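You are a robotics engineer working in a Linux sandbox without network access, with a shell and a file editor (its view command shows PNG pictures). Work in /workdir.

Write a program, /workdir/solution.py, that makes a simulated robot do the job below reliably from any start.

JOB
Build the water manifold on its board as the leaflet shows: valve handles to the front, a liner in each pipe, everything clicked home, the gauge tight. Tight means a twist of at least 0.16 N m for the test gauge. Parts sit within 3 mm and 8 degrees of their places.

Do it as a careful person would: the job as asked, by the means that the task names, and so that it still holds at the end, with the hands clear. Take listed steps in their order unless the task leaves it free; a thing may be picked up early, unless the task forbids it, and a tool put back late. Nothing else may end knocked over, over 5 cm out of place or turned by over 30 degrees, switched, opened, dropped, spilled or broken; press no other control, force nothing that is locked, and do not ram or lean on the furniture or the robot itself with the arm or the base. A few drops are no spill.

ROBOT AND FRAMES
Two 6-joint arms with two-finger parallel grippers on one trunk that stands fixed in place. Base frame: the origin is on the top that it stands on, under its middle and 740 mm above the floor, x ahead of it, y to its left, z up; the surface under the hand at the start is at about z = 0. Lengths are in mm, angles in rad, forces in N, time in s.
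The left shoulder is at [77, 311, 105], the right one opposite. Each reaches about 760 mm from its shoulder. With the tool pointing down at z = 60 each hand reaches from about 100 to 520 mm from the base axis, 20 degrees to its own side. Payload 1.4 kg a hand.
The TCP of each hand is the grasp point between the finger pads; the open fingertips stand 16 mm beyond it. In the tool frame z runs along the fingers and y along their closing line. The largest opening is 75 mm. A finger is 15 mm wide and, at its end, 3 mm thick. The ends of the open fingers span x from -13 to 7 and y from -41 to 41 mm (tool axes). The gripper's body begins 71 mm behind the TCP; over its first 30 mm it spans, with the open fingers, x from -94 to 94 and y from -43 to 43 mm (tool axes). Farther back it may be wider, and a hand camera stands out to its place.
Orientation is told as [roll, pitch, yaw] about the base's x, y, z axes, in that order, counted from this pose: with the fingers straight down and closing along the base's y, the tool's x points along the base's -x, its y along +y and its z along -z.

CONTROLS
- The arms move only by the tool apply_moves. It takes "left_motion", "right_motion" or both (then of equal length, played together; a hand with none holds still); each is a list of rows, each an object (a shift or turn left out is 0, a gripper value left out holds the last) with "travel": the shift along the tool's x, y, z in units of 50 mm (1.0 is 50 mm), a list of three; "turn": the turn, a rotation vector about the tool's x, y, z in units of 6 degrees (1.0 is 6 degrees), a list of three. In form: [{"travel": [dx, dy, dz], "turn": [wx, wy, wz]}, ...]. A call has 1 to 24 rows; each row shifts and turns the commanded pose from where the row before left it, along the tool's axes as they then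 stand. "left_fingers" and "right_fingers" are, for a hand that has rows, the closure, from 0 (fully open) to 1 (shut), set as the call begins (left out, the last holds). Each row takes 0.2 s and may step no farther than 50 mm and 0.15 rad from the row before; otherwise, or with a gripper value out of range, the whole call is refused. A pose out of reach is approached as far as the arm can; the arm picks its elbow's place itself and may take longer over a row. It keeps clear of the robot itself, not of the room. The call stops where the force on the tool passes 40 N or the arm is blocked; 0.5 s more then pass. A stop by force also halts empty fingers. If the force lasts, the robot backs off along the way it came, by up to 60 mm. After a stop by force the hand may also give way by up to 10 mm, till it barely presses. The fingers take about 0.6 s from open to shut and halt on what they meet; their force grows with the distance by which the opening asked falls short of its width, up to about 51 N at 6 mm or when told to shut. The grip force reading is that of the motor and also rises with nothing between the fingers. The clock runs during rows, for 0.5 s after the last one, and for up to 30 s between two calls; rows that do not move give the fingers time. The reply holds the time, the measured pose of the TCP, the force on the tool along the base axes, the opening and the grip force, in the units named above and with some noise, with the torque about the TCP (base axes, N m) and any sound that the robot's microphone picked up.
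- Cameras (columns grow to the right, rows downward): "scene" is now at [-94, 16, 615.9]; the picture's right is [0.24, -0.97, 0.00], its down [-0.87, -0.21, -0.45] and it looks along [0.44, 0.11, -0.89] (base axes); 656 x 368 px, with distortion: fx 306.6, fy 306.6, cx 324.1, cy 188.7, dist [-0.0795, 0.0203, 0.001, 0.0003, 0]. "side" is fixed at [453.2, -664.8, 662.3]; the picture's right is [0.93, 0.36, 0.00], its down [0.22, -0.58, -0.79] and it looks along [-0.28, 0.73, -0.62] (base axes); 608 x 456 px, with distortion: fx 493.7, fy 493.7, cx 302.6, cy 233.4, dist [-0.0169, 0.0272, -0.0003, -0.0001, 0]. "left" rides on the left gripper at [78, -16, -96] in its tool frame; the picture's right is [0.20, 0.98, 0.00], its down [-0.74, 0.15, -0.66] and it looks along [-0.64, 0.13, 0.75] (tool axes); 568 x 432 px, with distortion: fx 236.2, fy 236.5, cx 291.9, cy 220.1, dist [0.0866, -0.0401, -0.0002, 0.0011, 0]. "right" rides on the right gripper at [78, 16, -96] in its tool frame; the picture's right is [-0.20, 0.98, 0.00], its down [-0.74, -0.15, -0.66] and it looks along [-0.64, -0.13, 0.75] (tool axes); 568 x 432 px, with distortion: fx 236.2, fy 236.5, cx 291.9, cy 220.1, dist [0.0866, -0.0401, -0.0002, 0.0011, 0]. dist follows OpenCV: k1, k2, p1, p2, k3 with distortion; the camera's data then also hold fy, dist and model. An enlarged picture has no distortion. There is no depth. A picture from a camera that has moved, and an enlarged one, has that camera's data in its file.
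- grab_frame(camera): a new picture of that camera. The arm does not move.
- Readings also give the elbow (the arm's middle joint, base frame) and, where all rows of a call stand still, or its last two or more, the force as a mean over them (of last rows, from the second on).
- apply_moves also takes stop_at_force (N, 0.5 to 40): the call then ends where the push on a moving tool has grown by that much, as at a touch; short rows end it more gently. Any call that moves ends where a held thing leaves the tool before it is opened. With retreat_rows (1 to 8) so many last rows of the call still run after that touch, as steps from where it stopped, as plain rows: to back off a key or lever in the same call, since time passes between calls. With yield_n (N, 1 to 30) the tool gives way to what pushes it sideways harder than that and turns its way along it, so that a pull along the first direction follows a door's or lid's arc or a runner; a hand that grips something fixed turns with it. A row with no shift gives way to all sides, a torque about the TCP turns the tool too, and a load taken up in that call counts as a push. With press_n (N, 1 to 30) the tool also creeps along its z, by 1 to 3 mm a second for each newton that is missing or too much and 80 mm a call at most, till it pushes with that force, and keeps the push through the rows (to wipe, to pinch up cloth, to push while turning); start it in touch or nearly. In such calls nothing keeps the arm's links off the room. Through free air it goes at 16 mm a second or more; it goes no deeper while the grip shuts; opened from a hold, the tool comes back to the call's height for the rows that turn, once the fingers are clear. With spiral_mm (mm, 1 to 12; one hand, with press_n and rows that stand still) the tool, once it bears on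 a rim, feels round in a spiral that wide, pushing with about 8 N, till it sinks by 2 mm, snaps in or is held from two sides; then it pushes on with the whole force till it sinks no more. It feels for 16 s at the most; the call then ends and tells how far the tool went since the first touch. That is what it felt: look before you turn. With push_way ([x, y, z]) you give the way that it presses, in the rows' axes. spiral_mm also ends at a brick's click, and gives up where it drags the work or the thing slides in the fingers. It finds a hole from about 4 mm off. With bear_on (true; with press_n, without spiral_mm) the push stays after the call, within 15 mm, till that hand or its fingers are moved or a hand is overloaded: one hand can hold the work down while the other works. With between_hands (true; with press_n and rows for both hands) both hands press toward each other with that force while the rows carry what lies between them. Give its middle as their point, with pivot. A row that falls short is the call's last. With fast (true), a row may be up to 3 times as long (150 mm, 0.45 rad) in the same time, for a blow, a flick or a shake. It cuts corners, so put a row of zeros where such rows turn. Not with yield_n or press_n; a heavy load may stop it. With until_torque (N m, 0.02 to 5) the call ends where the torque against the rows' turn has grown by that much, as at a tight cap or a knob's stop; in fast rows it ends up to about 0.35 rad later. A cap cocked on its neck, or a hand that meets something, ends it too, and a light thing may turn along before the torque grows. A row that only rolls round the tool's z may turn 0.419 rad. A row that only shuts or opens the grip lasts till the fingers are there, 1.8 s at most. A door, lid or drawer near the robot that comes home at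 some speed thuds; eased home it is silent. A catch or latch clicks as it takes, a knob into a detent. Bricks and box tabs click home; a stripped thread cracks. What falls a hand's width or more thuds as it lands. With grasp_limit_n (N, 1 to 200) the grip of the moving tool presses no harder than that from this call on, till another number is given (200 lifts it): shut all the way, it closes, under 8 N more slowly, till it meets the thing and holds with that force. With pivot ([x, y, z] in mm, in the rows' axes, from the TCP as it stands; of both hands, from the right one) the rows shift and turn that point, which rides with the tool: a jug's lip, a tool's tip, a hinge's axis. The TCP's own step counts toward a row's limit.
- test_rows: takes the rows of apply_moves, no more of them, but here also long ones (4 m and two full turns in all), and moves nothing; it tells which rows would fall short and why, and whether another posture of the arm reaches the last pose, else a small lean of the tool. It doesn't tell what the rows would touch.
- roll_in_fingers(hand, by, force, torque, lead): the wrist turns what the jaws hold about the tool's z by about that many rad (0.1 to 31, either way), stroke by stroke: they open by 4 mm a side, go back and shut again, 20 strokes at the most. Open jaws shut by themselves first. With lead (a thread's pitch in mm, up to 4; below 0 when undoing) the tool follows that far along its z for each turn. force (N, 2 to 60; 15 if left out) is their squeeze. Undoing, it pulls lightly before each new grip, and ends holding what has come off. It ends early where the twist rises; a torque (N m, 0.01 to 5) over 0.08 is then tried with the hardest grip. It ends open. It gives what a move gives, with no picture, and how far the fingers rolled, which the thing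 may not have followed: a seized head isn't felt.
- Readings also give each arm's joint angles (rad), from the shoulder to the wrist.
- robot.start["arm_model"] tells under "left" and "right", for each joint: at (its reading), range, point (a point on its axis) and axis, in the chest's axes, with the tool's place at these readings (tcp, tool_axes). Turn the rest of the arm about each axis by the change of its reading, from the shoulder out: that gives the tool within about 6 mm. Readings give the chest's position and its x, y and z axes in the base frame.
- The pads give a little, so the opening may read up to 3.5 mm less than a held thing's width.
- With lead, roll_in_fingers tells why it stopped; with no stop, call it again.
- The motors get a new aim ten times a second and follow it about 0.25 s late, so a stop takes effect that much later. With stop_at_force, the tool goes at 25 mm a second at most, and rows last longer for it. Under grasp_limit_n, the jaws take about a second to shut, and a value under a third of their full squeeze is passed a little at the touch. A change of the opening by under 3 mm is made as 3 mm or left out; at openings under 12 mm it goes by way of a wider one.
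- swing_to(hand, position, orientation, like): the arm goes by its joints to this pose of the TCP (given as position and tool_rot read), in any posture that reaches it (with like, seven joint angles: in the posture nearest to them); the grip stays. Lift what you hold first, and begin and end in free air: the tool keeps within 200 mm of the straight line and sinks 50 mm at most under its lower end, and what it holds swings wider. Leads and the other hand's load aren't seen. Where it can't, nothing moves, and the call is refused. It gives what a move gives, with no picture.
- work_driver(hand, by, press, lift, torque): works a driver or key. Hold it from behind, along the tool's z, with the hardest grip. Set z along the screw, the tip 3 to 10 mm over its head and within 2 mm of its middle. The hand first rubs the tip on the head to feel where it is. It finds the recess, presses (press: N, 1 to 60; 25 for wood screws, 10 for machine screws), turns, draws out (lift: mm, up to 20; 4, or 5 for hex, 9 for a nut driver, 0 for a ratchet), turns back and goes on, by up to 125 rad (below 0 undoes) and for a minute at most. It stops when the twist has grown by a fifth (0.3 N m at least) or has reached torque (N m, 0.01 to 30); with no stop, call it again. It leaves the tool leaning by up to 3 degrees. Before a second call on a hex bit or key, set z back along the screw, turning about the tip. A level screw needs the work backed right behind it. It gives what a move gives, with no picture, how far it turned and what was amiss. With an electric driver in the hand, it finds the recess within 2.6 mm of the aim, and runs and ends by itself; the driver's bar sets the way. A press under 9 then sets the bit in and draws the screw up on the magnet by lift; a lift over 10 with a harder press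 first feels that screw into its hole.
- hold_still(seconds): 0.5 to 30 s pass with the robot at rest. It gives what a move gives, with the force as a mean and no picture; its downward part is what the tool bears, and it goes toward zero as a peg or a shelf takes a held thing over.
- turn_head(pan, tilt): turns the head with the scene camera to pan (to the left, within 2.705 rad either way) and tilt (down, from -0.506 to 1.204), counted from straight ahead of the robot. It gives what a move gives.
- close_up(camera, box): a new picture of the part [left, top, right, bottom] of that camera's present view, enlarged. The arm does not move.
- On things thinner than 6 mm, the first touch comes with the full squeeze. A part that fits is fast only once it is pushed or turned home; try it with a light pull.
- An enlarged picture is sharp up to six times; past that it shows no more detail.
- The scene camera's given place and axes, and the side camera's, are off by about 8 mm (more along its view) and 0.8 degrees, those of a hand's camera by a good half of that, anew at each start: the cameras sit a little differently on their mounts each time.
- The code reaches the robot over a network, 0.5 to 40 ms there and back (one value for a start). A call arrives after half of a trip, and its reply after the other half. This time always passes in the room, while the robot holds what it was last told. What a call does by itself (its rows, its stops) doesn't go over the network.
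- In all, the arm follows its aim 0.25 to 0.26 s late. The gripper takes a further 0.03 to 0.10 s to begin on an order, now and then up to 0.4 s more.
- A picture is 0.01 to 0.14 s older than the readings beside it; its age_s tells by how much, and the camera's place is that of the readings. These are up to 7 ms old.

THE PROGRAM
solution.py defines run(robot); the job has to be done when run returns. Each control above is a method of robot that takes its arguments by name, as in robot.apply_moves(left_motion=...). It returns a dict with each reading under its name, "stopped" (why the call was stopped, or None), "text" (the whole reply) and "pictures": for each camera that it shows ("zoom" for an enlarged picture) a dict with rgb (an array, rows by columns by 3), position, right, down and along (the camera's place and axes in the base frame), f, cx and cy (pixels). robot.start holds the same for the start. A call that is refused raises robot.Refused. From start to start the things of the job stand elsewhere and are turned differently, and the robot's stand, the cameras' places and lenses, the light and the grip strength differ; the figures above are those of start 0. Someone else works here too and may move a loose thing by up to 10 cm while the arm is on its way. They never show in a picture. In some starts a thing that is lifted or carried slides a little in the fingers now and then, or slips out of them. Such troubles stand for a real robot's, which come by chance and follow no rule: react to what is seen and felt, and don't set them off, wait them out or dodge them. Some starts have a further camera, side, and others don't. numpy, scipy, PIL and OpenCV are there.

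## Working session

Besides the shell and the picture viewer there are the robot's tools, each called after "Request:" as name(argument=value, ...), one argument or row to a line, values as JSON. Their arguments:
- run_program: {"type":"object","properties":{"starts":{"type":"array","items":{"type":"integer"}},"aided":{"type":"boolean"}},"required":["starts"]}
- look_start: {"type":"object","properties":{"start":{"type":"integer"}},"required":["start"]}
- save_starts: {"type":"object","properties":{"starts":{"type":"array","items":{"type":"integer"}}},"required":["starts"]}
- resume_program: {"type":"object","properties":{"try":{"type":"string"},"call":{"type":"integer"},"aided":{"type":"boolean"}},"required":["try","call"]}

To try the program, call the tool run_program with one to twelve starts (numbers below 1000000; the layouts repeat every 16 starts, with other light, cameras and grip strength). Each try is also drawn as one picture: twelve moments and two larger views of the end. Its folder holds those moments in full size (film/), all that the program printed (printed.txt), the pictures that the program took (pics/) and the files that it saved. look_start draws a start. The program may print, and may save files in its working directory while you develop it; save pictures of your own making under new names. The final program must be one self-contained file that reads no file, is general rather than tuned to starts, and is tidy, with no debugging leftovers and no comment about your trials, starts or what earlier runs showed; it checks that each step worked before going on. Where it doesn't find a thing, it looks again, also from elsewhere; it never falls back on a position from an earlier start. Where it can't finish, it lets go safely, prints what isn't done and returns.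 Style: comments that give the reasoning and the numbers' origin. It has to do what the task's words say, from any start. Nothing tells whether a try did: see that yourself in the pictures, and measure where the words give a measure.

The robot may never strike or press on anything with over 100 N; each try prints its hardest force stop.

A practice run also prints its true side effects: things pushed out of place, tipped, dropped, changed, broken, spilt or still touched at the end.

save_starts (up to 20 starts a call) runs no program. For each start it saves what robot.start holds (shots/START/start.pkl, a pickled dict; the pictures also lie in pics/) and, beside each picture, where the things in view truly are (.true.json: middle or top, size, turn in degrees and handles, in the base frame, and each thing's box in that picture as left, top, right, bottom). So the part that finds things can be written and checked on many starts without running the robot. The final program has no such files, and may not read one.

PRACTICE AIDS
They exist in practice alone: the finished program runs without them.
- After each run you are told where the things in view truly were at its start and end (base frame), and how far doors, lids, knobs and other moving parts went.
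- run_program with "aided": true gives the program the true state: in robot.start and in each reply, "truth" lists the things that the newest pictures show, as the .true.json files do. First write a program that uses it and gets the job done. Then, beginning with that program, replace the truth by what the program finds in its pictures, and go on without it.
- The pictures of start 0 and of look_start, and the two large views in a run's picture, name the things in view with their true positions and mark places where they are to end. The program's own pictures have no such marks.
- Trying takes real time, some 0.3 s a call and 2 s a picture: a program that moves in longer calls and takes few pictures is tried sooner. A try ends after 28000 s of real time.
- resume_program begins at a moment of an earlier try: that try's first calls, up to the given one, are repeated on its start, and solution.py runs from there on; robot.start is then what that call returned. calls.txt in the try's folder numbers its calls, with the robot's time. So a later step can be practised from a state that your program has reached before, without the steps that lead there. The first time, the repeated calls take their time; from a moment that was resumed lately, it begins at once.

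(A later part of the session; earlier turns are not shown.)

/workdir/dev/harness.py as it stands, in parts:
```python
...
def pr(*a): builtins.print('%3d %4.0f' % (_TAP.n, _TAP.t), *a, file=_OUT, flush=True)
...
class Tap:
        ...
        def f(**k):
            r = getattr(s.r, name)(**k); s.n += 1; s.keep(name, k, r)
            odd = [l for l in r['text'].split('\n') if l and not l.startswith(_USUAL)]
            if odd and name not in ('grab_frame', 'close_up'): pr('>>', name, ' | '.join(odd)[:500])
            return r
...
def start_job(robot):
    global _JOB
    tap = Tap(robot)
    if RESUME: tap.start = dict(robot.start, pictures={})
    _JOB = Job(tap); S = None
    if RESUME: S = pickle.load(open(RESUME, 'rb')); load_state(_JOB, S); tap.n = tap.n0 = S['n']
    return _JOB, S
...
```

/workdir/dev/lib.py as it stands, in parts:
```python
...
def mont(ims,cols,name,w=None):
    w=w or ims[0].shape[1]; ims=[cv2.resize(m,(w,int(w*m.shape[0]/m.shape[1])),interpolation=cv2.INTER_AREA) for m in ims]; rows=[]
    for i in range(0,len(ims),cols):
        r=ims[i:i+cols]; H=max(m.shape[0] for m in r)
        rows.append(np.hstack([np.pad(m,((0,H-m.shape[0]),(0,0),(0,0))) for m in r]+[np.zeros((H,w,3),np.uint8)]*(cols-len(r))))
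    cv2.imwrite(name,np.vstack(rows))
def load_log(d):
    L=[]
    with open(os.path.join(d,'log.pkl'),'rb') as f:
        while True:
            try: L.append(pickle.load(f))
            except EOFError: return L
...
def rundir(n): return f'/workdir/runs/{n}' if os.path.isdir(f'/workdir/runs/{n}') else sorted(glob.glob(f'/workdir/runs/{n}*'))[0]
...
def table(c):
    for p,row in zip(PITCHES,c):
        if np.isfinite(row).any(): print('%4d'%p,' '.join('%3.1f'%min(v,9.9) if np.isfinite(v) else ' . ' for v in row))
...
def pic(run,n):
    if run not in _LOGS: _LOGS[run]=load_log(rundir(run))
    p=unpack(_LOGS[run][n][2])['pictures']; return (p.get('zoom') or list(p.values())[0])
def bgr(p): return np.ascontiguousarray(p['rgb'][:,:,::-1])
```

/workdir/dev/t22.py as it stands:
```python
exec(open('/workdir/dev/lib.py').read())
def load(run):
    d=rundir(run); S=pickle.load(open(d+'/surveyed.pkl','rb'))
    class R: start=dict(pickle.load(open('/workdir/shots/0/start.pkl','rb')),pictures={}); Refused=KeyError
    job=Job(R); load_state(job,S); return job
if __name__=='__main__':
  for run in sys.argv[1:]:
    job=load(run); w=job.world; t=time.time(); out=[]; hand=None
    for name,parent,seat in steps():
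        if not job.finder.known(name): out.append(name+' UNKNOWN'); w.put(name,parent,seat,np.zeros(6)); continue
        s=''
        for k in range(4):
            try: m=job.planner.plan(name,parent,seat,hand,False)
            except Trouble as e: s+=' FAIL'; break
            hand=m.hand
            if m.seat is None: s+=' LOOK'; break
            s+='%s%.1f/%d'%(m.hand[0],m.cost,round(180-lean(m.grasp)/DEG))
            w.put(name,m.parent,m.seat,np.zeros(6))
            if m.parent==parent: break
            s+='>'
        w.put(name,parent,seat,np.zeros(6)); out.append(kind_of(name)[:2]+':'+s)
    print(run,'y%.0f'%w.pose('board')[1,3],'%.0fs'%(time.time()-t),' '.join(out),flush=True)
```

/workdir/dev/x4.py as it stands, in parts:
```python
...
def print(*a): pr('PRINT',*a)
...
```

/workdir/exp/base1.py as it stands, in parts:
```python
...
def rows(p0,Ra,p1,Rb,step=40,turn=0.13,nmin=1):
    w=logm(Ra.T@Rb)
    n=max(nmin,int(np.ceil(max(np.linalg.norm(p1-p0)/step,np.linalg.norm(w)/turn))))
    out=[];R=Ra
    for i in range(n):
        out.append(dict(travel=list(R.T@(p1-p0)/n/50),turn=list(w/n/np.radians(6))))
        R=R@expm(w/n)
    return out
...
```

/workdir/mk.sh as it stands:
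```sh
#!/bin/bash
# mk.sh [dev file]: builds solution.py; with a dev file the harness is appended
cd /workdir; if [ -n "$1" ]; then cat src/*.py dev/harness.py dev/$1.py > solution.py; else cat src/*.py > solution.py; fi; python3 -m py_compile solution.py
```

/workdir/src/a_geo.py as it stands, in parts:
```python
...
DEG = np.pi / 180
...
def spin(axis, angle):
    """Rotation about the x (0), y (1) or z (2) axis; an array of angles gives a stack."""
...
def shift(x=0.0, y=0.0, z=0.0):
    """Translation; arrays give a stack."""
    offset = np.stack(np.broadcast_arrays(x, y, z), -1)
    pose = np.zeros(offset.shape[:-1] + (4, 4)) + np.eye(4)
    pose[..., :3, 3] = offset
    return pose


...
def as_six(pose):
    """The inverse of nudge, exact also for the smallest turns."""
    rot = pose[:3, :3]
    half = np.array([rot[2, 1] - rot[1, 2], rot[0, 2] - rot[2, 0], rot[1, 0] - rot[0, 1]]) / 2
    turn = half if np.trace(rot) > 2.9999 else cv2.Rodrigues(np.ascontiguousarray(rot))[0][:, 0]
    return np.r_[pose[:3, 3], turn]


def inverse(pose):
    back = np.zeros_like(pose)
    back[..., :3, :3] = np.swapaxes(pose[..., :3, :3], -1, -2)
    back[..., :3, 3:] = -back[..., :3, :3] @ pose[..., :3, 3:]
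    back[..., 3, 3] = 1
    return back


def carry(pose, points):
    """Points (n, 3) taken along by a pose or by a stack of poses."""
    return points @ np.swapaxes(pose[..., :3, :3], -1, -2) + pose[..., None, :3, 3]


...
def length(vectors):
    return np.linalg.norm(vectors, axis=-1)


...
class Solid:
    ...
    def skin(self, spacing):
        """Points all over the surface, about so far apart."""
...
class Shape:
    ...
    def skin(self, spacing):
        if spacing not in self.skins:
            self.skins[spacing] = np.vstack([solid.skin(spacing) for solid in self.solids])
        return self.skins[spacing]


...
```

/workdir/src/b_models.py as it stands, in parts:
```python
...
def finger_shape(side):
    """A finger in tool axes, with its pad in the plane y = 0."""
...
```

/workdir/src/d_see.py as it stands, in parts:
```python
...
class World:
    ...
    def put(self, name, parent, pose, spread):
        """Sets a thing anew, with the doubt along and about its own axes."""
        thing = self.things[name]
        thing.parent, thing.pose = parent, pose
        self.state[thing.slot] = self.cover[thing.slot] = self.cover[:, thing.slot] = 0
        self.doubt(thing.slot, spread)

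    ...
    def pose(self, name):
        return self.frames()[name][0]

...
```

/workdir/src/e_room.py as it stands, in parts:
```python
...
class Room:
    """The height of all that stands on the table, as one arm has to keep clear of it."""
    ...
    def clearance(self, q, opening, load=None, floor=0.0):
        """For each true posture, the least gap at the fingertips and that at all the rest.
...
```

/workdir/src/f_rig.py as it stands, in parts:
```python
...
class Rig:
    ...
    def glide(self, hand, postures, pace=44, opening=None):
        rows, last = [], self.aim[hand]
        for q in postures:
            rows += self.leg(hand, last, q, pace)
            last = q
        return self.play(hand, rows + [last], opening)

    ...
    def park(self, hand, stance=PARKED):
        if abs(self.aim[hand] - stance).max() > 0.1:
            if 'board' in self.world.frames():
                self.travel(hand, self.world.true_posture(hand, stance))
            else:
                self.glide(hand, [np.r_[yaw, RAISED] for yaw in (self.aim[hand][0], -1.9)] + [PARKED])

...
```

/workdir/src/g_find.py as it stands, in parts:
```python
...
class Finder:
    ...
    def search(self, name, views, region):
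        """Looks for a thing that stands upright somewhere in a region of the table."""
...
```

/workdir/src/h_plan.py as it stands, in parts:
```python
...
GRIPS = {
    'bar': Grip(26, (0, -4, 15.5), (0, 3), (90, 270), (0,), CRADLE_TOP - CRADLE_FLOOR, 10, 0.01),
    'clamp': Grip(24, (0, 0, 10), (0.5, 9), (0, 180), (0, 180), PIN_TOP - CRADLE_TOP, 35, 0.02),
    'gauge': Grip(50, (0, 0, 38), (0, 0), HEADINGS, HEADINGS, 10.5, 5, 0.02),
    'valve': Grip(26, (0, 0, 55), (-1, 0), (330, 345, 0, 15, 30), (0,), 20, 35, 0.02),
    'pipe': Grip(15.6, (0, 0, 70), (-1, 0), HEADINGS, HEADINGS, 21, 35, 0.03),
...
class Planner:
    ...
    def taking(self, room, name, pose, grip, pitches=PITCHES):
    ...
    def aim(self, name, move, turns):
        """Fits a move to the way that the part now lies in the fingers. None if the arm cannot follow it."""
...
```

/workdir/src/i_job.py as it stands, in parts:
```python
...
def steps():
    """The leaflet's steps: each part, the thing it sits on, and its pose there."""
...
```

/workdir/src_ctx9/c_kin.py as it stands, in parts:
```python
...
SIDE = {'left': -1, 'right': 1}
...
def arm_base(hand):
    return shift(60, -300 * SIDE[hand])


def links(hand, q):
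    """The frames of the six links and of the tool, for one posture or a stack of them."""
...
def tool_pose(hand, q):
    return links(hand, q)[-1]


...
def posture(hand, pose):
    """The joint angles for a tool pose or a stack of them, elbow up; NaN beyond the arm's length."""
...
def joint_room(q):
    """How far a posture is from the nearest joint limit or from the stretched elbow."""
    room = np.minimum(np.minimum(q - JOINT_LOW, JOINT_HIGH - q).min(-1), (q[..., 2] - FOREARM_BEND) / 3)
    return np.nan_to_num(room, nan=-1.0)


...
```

```bash
cd /workdir && export OMP_NUM_THREADS=1 && (timeout 500 python3 dev/t20.py 034_start9 034_start2 > /tmp/a.txt 2>&1 &); timeout 500 python3 dev/t20.py 034_start14 034_start1; sleep 20; cat /tmp/a.txt; timeout 200 python3 dev/t22.py 034_start14 034_start9 034_start1 034_start2 033_start26 033_start25 | cut -c1-330
```

```text
034_start14 33s 413 missing ['blue cap'] err 6..8
034_start1 30s 527 missing [] err 1..6
034_start9 29s 418 missing ['red cap'] err 5..7
034_start2 30s 499 missing [] err 5..11
034_start14 y-148 6s ba:r1.7/0 cl:l1.8/0 cl:l6.2/0>r1.7/0 ga:l1.3/0 va:l1.2/15 va:l5.5/45 va:r1.9/5 va:r0.9/5 pi:r0.9/15 pi:r0.8/15 pi:r0.6/15 pi:r0.6/15 li:r1.6/20 li:r1.7/20 li:r1.7/20 li:r1.8/20 ca:r1.8/15 blue cap UNKNOWN ca:r1.7/20 ca:r1.8/20
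034_start9 y-51 9s ba:r1.7/0 cl:l1.8/0 cl:l6.5/10>r1.8/0 ga:l1.1/0 va:l0.5/5 va:l1.7/15 va:l1.4/15 va:l5.8/0>r1.7/5 pi:r1.1/15 pi:r0.9/15 pi:r0.6/15 pi:r0.6/15 li:r1.7/20 li:r1.6/20 li:r1.6/20 li:r1.7/20 red cap UNKNOWN ca:r1.8/15 ca:r1.6/15 ca: LOOK
034_start1 y146 5s ba:l1.8/0 cl:l1.3/0 cl:l1.1/0 ga:l0.5/0 va:l0.5/0 va:l0.7/0 va:l0.7/0 va:l0.8/5 pi:l3.3/40 pi:r3.2/35 pi:r1.1/25 pi:r0.8/20 li:l2.5/20 li:l2.1/25 li:l2.6/30 li:r2.6/20 ca:l5.1/45 ca:l2.4/25 ca:l2.6/30 ca:l1.6/20
034_start2 y188 4s ba:l1.8/0 cl:l2.1/0 cl:l1.1/0 ga:l0.7/0 va:l0.3/0 va:l0.8/0 va:l0.8/0 va:l1.0/0 pi:l2.0/30 pi:r3.9/40 pi:r1.7/30 pi:r0.9/20 li:l2.5/20 li:l1.6/20 li:l1.8/20 li:l2.6/30 ca:l3.6/40 ca:l1.6/15 ca:l2.4/30 ca:l1.7/15
033_start26 y147 4s ba:l1.8/0 cl:l1.1/0 cl:l1.5/5 ga:l0.5/0 va:l0.5/0 va:l0.6/0 va:l0.5/0 va:l0.8/0 pi:l3.2/40 pi:r3.3/35 pi:r1.1/25 pi:r0.8/20 li:l2.5/20 li:l1.7/20 li:l2.6/30 li:r2.6/20 ca:r5.3/45 ca:l2.2/20 ca:l1.2/15 ca:l2.0/20
033_start25 y-51 10s ba:r1.7/0 cl:l1.8/0 cl:l6.3/5>r1.8/0 ga:l1.1/0 va:l0.6/5 va:l1.2/10 va:l1.4/20 va:l5.4/0>r1.6/0 pi:r1.2/15 pi:r0.9/15 pi:r0.6/15 pi:r0.5/15 li:r1.7/20 li:r1.6/20 li:r1.6/20 li:r1.6/20 red cap UNKNOWN ca:r1.7/15 ca:r1.4/15 ca:r7.9/5>r1.2/15
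```

```bash
cd /workdir && cat > /tmp/v.py <<'E'
exec(open('/workdir/dev/t22.py').read().split("if __name__")[0])
for r in ('034_start9','034_start14'):
    S=pickle.load(open(sorted(glob.glob(f'/workdir/runs/{r}/state_*'))[0],'rb')); print(r,{n:(p and T[:2,3].round()) for n,(p,T) in S['things'].items() if 'cap' in n})
for run in ('034_start9','033_start25'):
  job=load(run); w=job.world
  for name,parent,seat in list(steps())[:-1]: w.put(name,parent,seat,np.zeros(6))
  name,parent,seat=list(steps())[-1]; print(w.pose(name)[:3,3],w.pose('board')[:3,3])
  for h in SIDE:
    room=Room(w,h,[name,*SIDE]); print(h); table(job.planner.taking(room,name,w.pose(name),GRIPS['cap']))
E
OMP_NUM_THREADS=1 python3 /tmp/v.py
```

```text
034_start9 {'red cap': array([ 108., -448.]), 'blue cap': array([ 238., -356.]), 'white cap': array([ 168., -443.]), 'orange cap': array([ 132., -246.])}
034_start14 {'red cap': array([ 248., -571.]), 'blue cap': None, 'white cap': array([ 185., -549.]), 'orange cap': array([ 235., -444.])}
[ 133.168 -246.165    0.   ] [252.391 -50.653   0.025]
left
right
[ 141.689 -246.065   -0.001] [261.028 -51.056   0.021]
left
  50  .   .   .   .   .   .   .   .   .   .   .   .   .   .   .   .   .  3.2  .   .   .   .   .   . 
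right
 -20  .   .   .   .   .   .   .   .   .   .   .   .   .   .   .   .   .   .   .   .   .   .  2.6  . 
 -15  .   .   .   .   .   .   .   .   .   .   .   .   .   .   .   .   .   .   .   .   .   .  2.8  . 
  -5  .   .   .   .   .   .   .   .   .   .   .   .   .   .   .   .   .   .   .   .   .   .   .  2.4
```

View /workdir/runs/034_start9/fit_007.jpg

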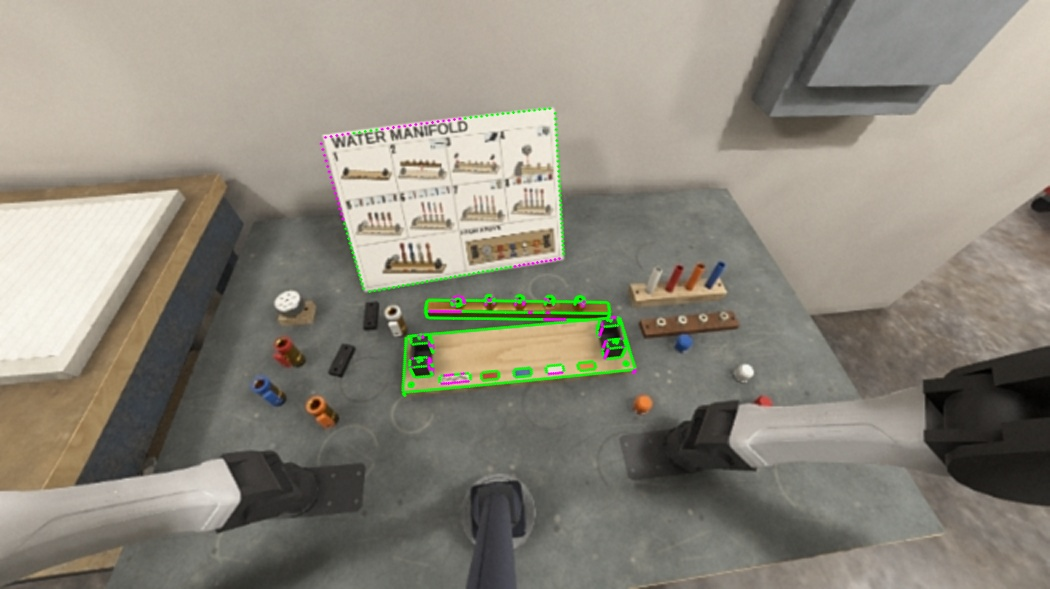

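```bash
cd /workdir && cat > /tmp/v.py <<'E'
exec(open('/workdir/dev/lib.py').read())
L=load_log(rundir('034_start14')); idx=[k for k,l in enumerate(L[:32]) if l[0]=='grab_frame']; print(idx,[l[0][:5] for l in L[:30]])
mont([bgr(pic('034_start14',k)) for k in (idx[1],idx[2],idx[1]+5,idx[2]+5)],2,'/workdir/view/a.png',700)
E
OMP_NUM_THREADS=1 python3 /tmp/v.py
```

```text
[5, 7, 19] ['start', 'apply', 'apply', 'apply', 'apply', 'grab_', 'turn_', 'grab_', 'close', 'close', 'close', 'close', 'close', 'close', 'apply', 'apply', 'apply', 'apply', 'turn_', 'grab_', 'close', 'close', 'close', 'close', 'close', 'close', 'apply', 'apply', 'apply', 'apply']
```

View /workdir/view/a.png

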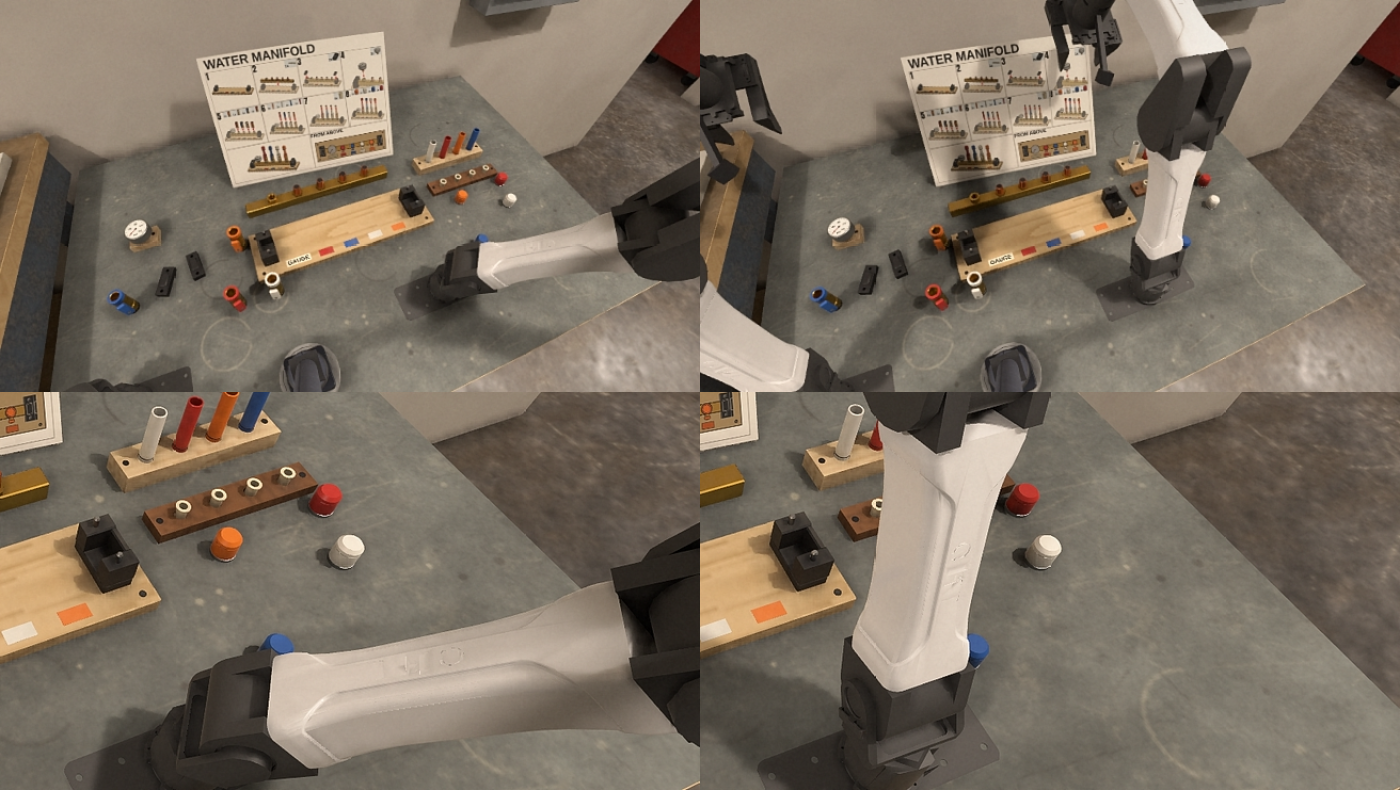

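```bash
cd /workdir && cat > dev/x9.py <<'E'
def run(robot):
    job,S=start_job(robot); rig,w=job.rig,job.world; rnd=np.random.default_rng(1); out=[]
    for h in SIDE: rig.park(h)
    home=np.array([0.0,0.0,1.3,1.2,np.pi/2,0])
    def test(h,q0,q1):
        T=tool_pose(h,np.linspace(q0,q1,25)); rows=[]
        for a,b in zip(T,T[1:]):
            s=as_six(inverse(a)@b); rows.append({'travel':(s[:3]/50).tolist(),'turn':(s[3:]/(6*DEG)).tolist()})
        try: t=robot.test_rows(**{h+'_motion':rows})['text']
        except robot.Refused as e: t='REFUSED '+str(e)
        out.append((h,q0,q1,t)); return t
    for h,centre,rr,n in (('right',(60,-300),(55,150),330),('left',(60,-300),(60,190),170),('left',(0,0),(70,170),100)):
        q0=np.r_[0.9 if h=='left' else 0,home[1:]]
        rig.glide(h,[np.r_[-1.9,RAISED],np.r_[0,RAISED],q0] if abs(rig.aim[h]-q0).max()>.1 else [q0]); k=0; t0=time.time()
        while k<n:
            r,a=rnd.uniform(*rr),rnd.uniform(-1.3,1.3) if h=='right' or centre[0]==0 else rnd.uniform(-.5,1.5)
            T=shift(centre[0]+r*np.cos(a),centre[1]+r*np.sin(a),rnd.choice([18,18,60,100]))@spin(2,rnd.uniform(-np.pi,np.pi))@spin(1,np.pi-rnd.uniform(-35,55)*DEG)
            q=posture(h,T)
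            if joint_room(q)<0.02 or abs(q[4]-np.pi/2)>1.1: continue
            t=test(h,q0,q); k+=1
            if k<4: pr(h,q,t)
        pr('done',h,time.time()-t0)
        if h=='right': rig.glide(h,[np.r_[0,RAISED],np.r_[-1.9,RAISED],PARKED])
    pickle.dump(out,open('rows.pkl','wb'))
E
./mk.sh x9
```

```text
(no output)
```

Request:
run_program(
  starts=[9],
  aided=true,
)

```text
start 9: the program ran to its end; ended at 49 s after 611 calls; force stops 0; side effects: none; picture: runs/035_start9/film.png
truly, at the start (base frame, mm): brass manifold bar middle [350.0, -65.0, 26.0], turned -97.0 degrees; pipe liner middle [285.0, -327.0, 18.0], turned -90.0 degrees; pipe liner middle [285.0, -369.0, 18.0], turned -90.0 degrees; pipe liner middle [285.0, -411.0, 18.0], turned -90.0 degrees; pipe liner middle [285.0, -453.0, 18.0], turned -90.0 degrees; saddle clamp middle [278.0, 261.0, 9.0], turned -107.0 degrees; saddle clamp middle [371.0, 218.0, 9.0], turned -89.0 degrees; test gauge middle [390.0, 365.0, 31.0], turned -90.0 degrees; red ball valve middle [281.0, 346.0, 33.0], turned -106.0 degrees; blue ball valve middle [210.0, 360.0, 33.0], turned -50.0 degrees; white ball valve middle [327.0, 159.0, 33.0], turned -87.0 degrees; orange ball valve middle [166.0, 263.0, 33.0], turned -62.0 degrees; red pipe length middle [360.0, -369.0, 48.0], turned -90.0 degrees; blue pipe length middle [360.0, -453.0, 48.0], turned -90.0 degrees; white pipe length middle [360.0, -327.0, 48.0], turned -90.0 degrees; orange pipe length middle [360.0, -411.0, 48.0], turned -90.0 degrees
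truly, at the end (base frame, mm): brass manifold bar middle [350.0, -65.0, 26.0], turned -97.0 degrees; pipe liner middle [285.0, -327.0, 18.0], turned -90.0 degrees; pipe liner middle [285.0, -369.0, 18.0], turned -90.0 degrees; pipe liner middle [285.0, -411.0, 18.0], turned -90.0 degrees; pipe liner middle [285.0, -453.0, 18.0], turned -90.0 degrees; saddle clamp middle [278.0, 261.0, 9.0], turned -107.0 degrees; saddle clamp middle [371.0, 218.0, 9.0], turned -89.0 degrees; test gauge middle [390.0, 365.0, 31.0], turned -90.0 degrees; red ball valve middle [281.0, 346.0, 33.0], turned -106.0 degrees; blue ball valve middle [210.0, 360.0, 33.0], turned -50.0 degrees; white ball valve middle [327.0, 159.0, 33.0], turned -87.0 degrees; orange ball valve middle [166.0, 263.0, 33.0], turned -62.0 degrees; red pipe length middle [360.0, -369.0, 48.0], turned -90.0 degrees; blue pipe length middle [360.0, -453.0, 48.0], turned -90.0 degrees; white pipe length middle [360.0, -327.0, 48.0], turned -90.0 degrees; orange pipe length middle [360.0, -411.0, 48.0], turned -90.0 degrees
```

```bash
cd /workdir && grep done runs/035_start9/out.txt; cat > /tmp/v.py <<'E'
import pickle,re,collections
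O=pickle.load(open('/workdir/runs/035_start9/rows.pkl','rb'))
C=collections.Counter((i//330+(i>=500),re.sub(r'[-\d.]+(, [\d]+)*','#',o[3])[:330]) for i,o in enumerate(O))
for k,v in sorted(C.items()): print(v,k)
print([o[3] for o in O if 'body' in o[3]][:2])
E
python3 /tmp/v.py
```

```text
  6   24 done right 89.37715578079224
 10   44 done left 41.17080616950989
 11   47 done left 21.661526441574097
98 (0, 'every row is in reach')
149 (0, "right hand would fall short: row # (row #: the arm would meet the robot's body; short by # mm and # rad; no clear posture reaches the last pose from here)")
44 (0, "right hand would fall short: row # (row #: the arm would meet the robot's body; short by # mm and # rad; no clear posture reaches the last pose from here; it does with the tool turned by [###] rad about the base axes)")
33 (0, "right hand would fall short: row # (row #: the arm would meet the robot's body; short by # mm and # rad; no clear posture reaches the last pose from here; it does with the tool turned by [##, #] rad about the base axes)")
3 (0, "right hand would fall short: row # (row #: the arm would meet the robot's body; short by # mm and # rad; no clear posture reaches the last pose from here; it does with the tool turned by [#, ##] rad about the base axes)")
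3 (0, "right hand would fall short: row # (row #: the arm would meet the robot's body; short by # mm and # rad; no clear posture reaches the last pose from here; it does with the tool turned by [#, #, #] rad about the base axes)")
91 (1, 'every row is in reach')
1 (1, 'left hand would fall short: row # (row #: the arm would meet the other arm; short by # mm and # rad; no clear posture reaches the last pose from here)')
42 (1, "left hand would fall short: row # (row #: the arm would meet the robot's body; short by # mm and # rad; no clear posture reaches the last pose from here)")
8 (1, "left hand would fall short: row # (row #: the arm would meet the robot's body; short by # mm and # rad; no clear posture reaches the last pose from here; it does with the tool turned by [###] rad about the base axes)")
27 (1, "left hand would fall short: row # (row #: the arm would meet the robot's body; short by # mm and # rad; no clear posture reaches the last pose from here; it does with the tool turned by [##, #] rad about the base axes)")
1 (1, "left hand would fall short: row # (row #: the arm would meet the robot's body; short by # mm and # rad; no clear posture reaches the last pose from here; it does with the tool turned by [#, ##] rad about the base axes)")
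58 (2, 'every row is in reach')
1 (2, "left hand would fall short: row # (row #: the arm would meet the robot's body; short by # mm and # rad; another posture of the arm reaches the last pose)")
13 (2, "left hand would fall short: row # (row #: the arm would meet the robot's body; short by # mm and # rad; no clear posture reaches the last pose from here)")
13 (2, "left hand would fall short: row # (row #: the arm would meet the robot's body; short by # mm and # rad; no clear posture reaches the last pose from here; it does with the tool turned by [###] rad about the base axes)")
10 (2, "left hand would fall short: row # (row #: the arm would meet the robot's body; short by # mm and # rad; no clear posture reaches the last pose from here; it does with the tool turned by [##, #] rad about the base axes)")
2 (2, "left hand would fall short: row # (row #: the arm would meet the robot's body; short by # mm and # rad; no clear posture reaches the last pose from here; it does with the tool turned by [#, ##] rad about the base axes)")
3 (2, "left hand would fall short: row # (row #: the arm would meet the robot's body; short by # mm and # rad; no clear posture reaches the last pose from here; it does with the tool turned by [#, #, #] rad about the base axes)")
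["right hand would fall short: row 21, 22, 23, 24 (row 21: the arm would meet the robot's body; short by 16.0 mm and 0.122 rad; no clear posture reaches the last pose from here)", "right hand would fall short: row 21, 22, 23, 24 (row 21: the arm would meet the robot's body; short by 12.0 mm and 0.017 rad; no clear posture reaches the last pose from here)"]
```

```bash
cd /workdir && cat > dev/t25.py <<'E'
exec(open('/workdir/dev/t22.py').read().split("if __name__")[0])
import re
from scipy.optimize import minimize
O=pickle.load(open('/workdir/runs/035_start9/rows.pkl','rb')); job=load('034_start9'); W=job.world
for n,t in W.things.items():
    if t.slot and n!='board': t.parent=None
W.put('board','table',shift(500,0,-100),np.zeros(6))
def data(G):
    ok,bad=[],[]
    for h,q0,q1,t in G:
        Q=np.linspace(q0,q1,25); m=re.search(r'\(row (\d+)',t)
        if m: k=int(m.group(1)); ok.append(Q[k-1]); bad.append(Q[k])
        else: ok.append(q1)
    return G[0][0],np.array(ok),np.array(bad)
def comps(h,q):
    P=links(h,q); parts=[(l,sh.skin(10)) for l,sh in W.body[h] if l>0]+[(6,np.vstack([finger_shape(k).skin(8)+[0,k*37.5,0] for k in (-1,1)]))]
    return P,{nm:carry(P[l],p) for nm,(l,p) in zip('up fore wr mot palm cam fing'.split(),parts)}
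def rod(pts,a,lo,hi):
    p=pts-a; p[...,2]-=np.clip(p[...,2],lo,hi); return length(p).min(1)
pc=lambda a:np.percentile(a,[0,3,10,50,90,97,100]).round()
if __name__=='__main__':
  for G in (O[:330],O[330:500],O[500:]):
    h,ok,bad=data(G); room=Room(W,h,['x',*SIDE])
    g=[np.minimum(*room.clearance(q,75,None,-99)) for q in (ok,bad)]; print(h,'mine ok',pc(g[0]),'bad',pc(g[1]))
    F=[]
    for q in (ok,bad):
        P,C=comps(h,q); f={}
        for c,pts in C.items():
            if c not in('up','fore'):
                f[c,'own']=rod(pts,arm_base(h)[:3,3],0,100); f[c,'upper']=rod(carry(inverse(P[1]),pts),0,0,264)
            f[c,'other']=rod(pts,arm_base(h)[:3,3]*[1,-1,1],0,100); f[c,'mast']=rod(pts,0,0,700)
        F.append(f)
    for k in F[0]:
        lo=np.percentile(F[0][k],1); n=(F[1][k]<lo).sum()
        if n>2: print('  ',k,'ok min',F[0][k].min().round(),lo.round(),'explains',n,'of',len(bad))
    ex=np.any([F[1][k]<np.percentile(F[0][k],1) for k in F[0]],0); print('  unexplained',(~ex).sum(), 'margin',pc(np.min([F[1][k]-np.percentile(F[0][k],1) for k in F[0]],0)))
E
OMP_NUM_THREADS=1 python3 dev/t25.py
```

```text
right mine ok [-766.  -41.   -9.    5.   19.   27.   28.] bad [-744.  -45.  -29.   -7.    5.   10.   16.]
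   ('up', 'other') ok min 413.0 442.0 explains 5 of 232
   ('up', 'mast') ok min 76.0 102.0 explains 5 of 232
   ('fore', 'mast') ok min 1.0 70.0 explains 3 of 232
   ('wr', 'own') ok min 84.0 106.0 explains 11 of 232
   ('wr', 'upper') ok min 65.0 87.0 explains 11 of 232
   ('mot', 'own') ok min 146.0 161.0 explains 9 of 232
   ('mot', 'upper') ok min 126.0 143.0 explains 11 of 232
   ('mot', 'mast') ok min 1.0 68.0 explains 4 of 232
   ('palm', 'own') ok min 47.0 60.0 explains 23 of 232
   ('palm', 'upper') ok min 30.0 41.0 explains 25 of 232
   ('cam', 'own') ok min 35.0 49.0 explains 26 of 232
   ('cam', 'upper') ok min 25.0 29.0 explains 42 of 232
   ('fing', 'own') ok min 51.0 60.0 explains 65 of 232
   ('fing', 'upper') ok min 45.0 46.0 explains 96 of 232
  unexplained 66 margin [-43. -19. -12.  -3.   6.  22.  40.]
left mine ok [-842. -802. -652.    2.   21.   28.   28.] bad [-864. -791. -680. -149.    5.   19.   28.]
   ('up', 'mast') ok min 17.0 35.0 explains 5 of 79
   ('fore', 'other') ok min 118.0 125.0 explains 9 of 79
   ('wr', 'other') ok min 96.0 101.0 explains 18 of 79
   ('mot', 'other') ok min 52.0 57.0 explains 5 of 79
   ('palm', 'upper') ok min 203.0 215.0 explains 3 of 79
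   ('palm', 'other') ok min 35.0 44.0 explains 10 of 79
   ('fing', 'upper') ok min 219.0 228.0 explains 3 of 79
   ('fing', 'other') ok min 35.0 41.0 explains 10 of 79
  unexplained 51 margin [-38. -22. -15.   4.  12.  13.  14.]
left mine ok [-849. -836. -804. -631.   16.   28.   28.] bad [-871. -859. -846. -779.  -25.  -16.   -5.]
   ('wr', 'mast') ok min 2.0 4.0 explains 4 of 42
   ('palm', 'mast') ok min 1.0 5.0 explains 5 of 42
   ('cam', 'own') ok min 62.0 66.0 explains 3 of 42
   ('cam', 'upper') ok min 44.0 46.0 explains 3 of 42
   ('fing', 'mast') ok min 10.0 13.0 explains 3 of 42
  unexplained 27 margin [-39. -13.  -9.   2.  29.  33.  40.]
```

```bash
cd /workdir; wc -l src/*.py; cat mk.sh; cat res.sh; cat s.sh; ls runs | tail -20
```

```text
   262 src/a_geo.py
   229 src/b_models.py
    90 src/c_kin.py
   466 src/d_see.py
   130 src/e_room.py
   192 src/f_rig.py
   378 src/g_find.py
   248 src/h_plan.py
   369 src/i_job.py
  2364 total
#!/bin/bash
# mk.sh [dev file]: builds solution.py; with a dev file the harness is appended
cd /workdir; if [ -n "$1" ]; then cat src/*.py dev/harness.py dev/$1.py > solution.py; else cat src/*.py > solution.py; fi; python3 -m py_compile solution.py
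#!/bin/bash
# res.sh dev run call [extra python]: builds a solution that resumes from a checkpoint
cd /workdir; ./mk.sh $1; echo "RESUME='$(ls -d /workdir/runs/$2* | head -1)/state_$(printf %03d $3).pkl'; $4" >> solution.py; grep -n "^ *[0-9]" runs/$2*/calls.txt | tail -1 | cut -c1-100
#!/bin/bash
# s.sh run[_startN]: only what is out of the ordinary
for d in runs/$1*; do echo "== $d"; grep -v "  fit \|  steer \|checkpoint\|  push \| sight \| cross \| lowered\| pressed 1\| heard: snap\( |.*\)*$\|>> [a-z_]* stops so far\| aim (\| plan \| picked \|[0-9] HOME " $d/out.txt | sed 's/true@.*//; s/\.0\([], ]\)/\1/g; s/  */ /g; s/\[ /[/g' | cut -c1-${2:-140} | uniq -f2 -c | sed 's/^ *1 //' | head -${3:-30}; done
028_start0
029_start0
030_start0
031_start1
031_start14
032_start3
032_start4
032_start5
032_start6
033_start18
033_start19
033_start23
033_start24
033_start25
033_start26
034_start1
034_start14
034_start2
034_start9
035_start9
```

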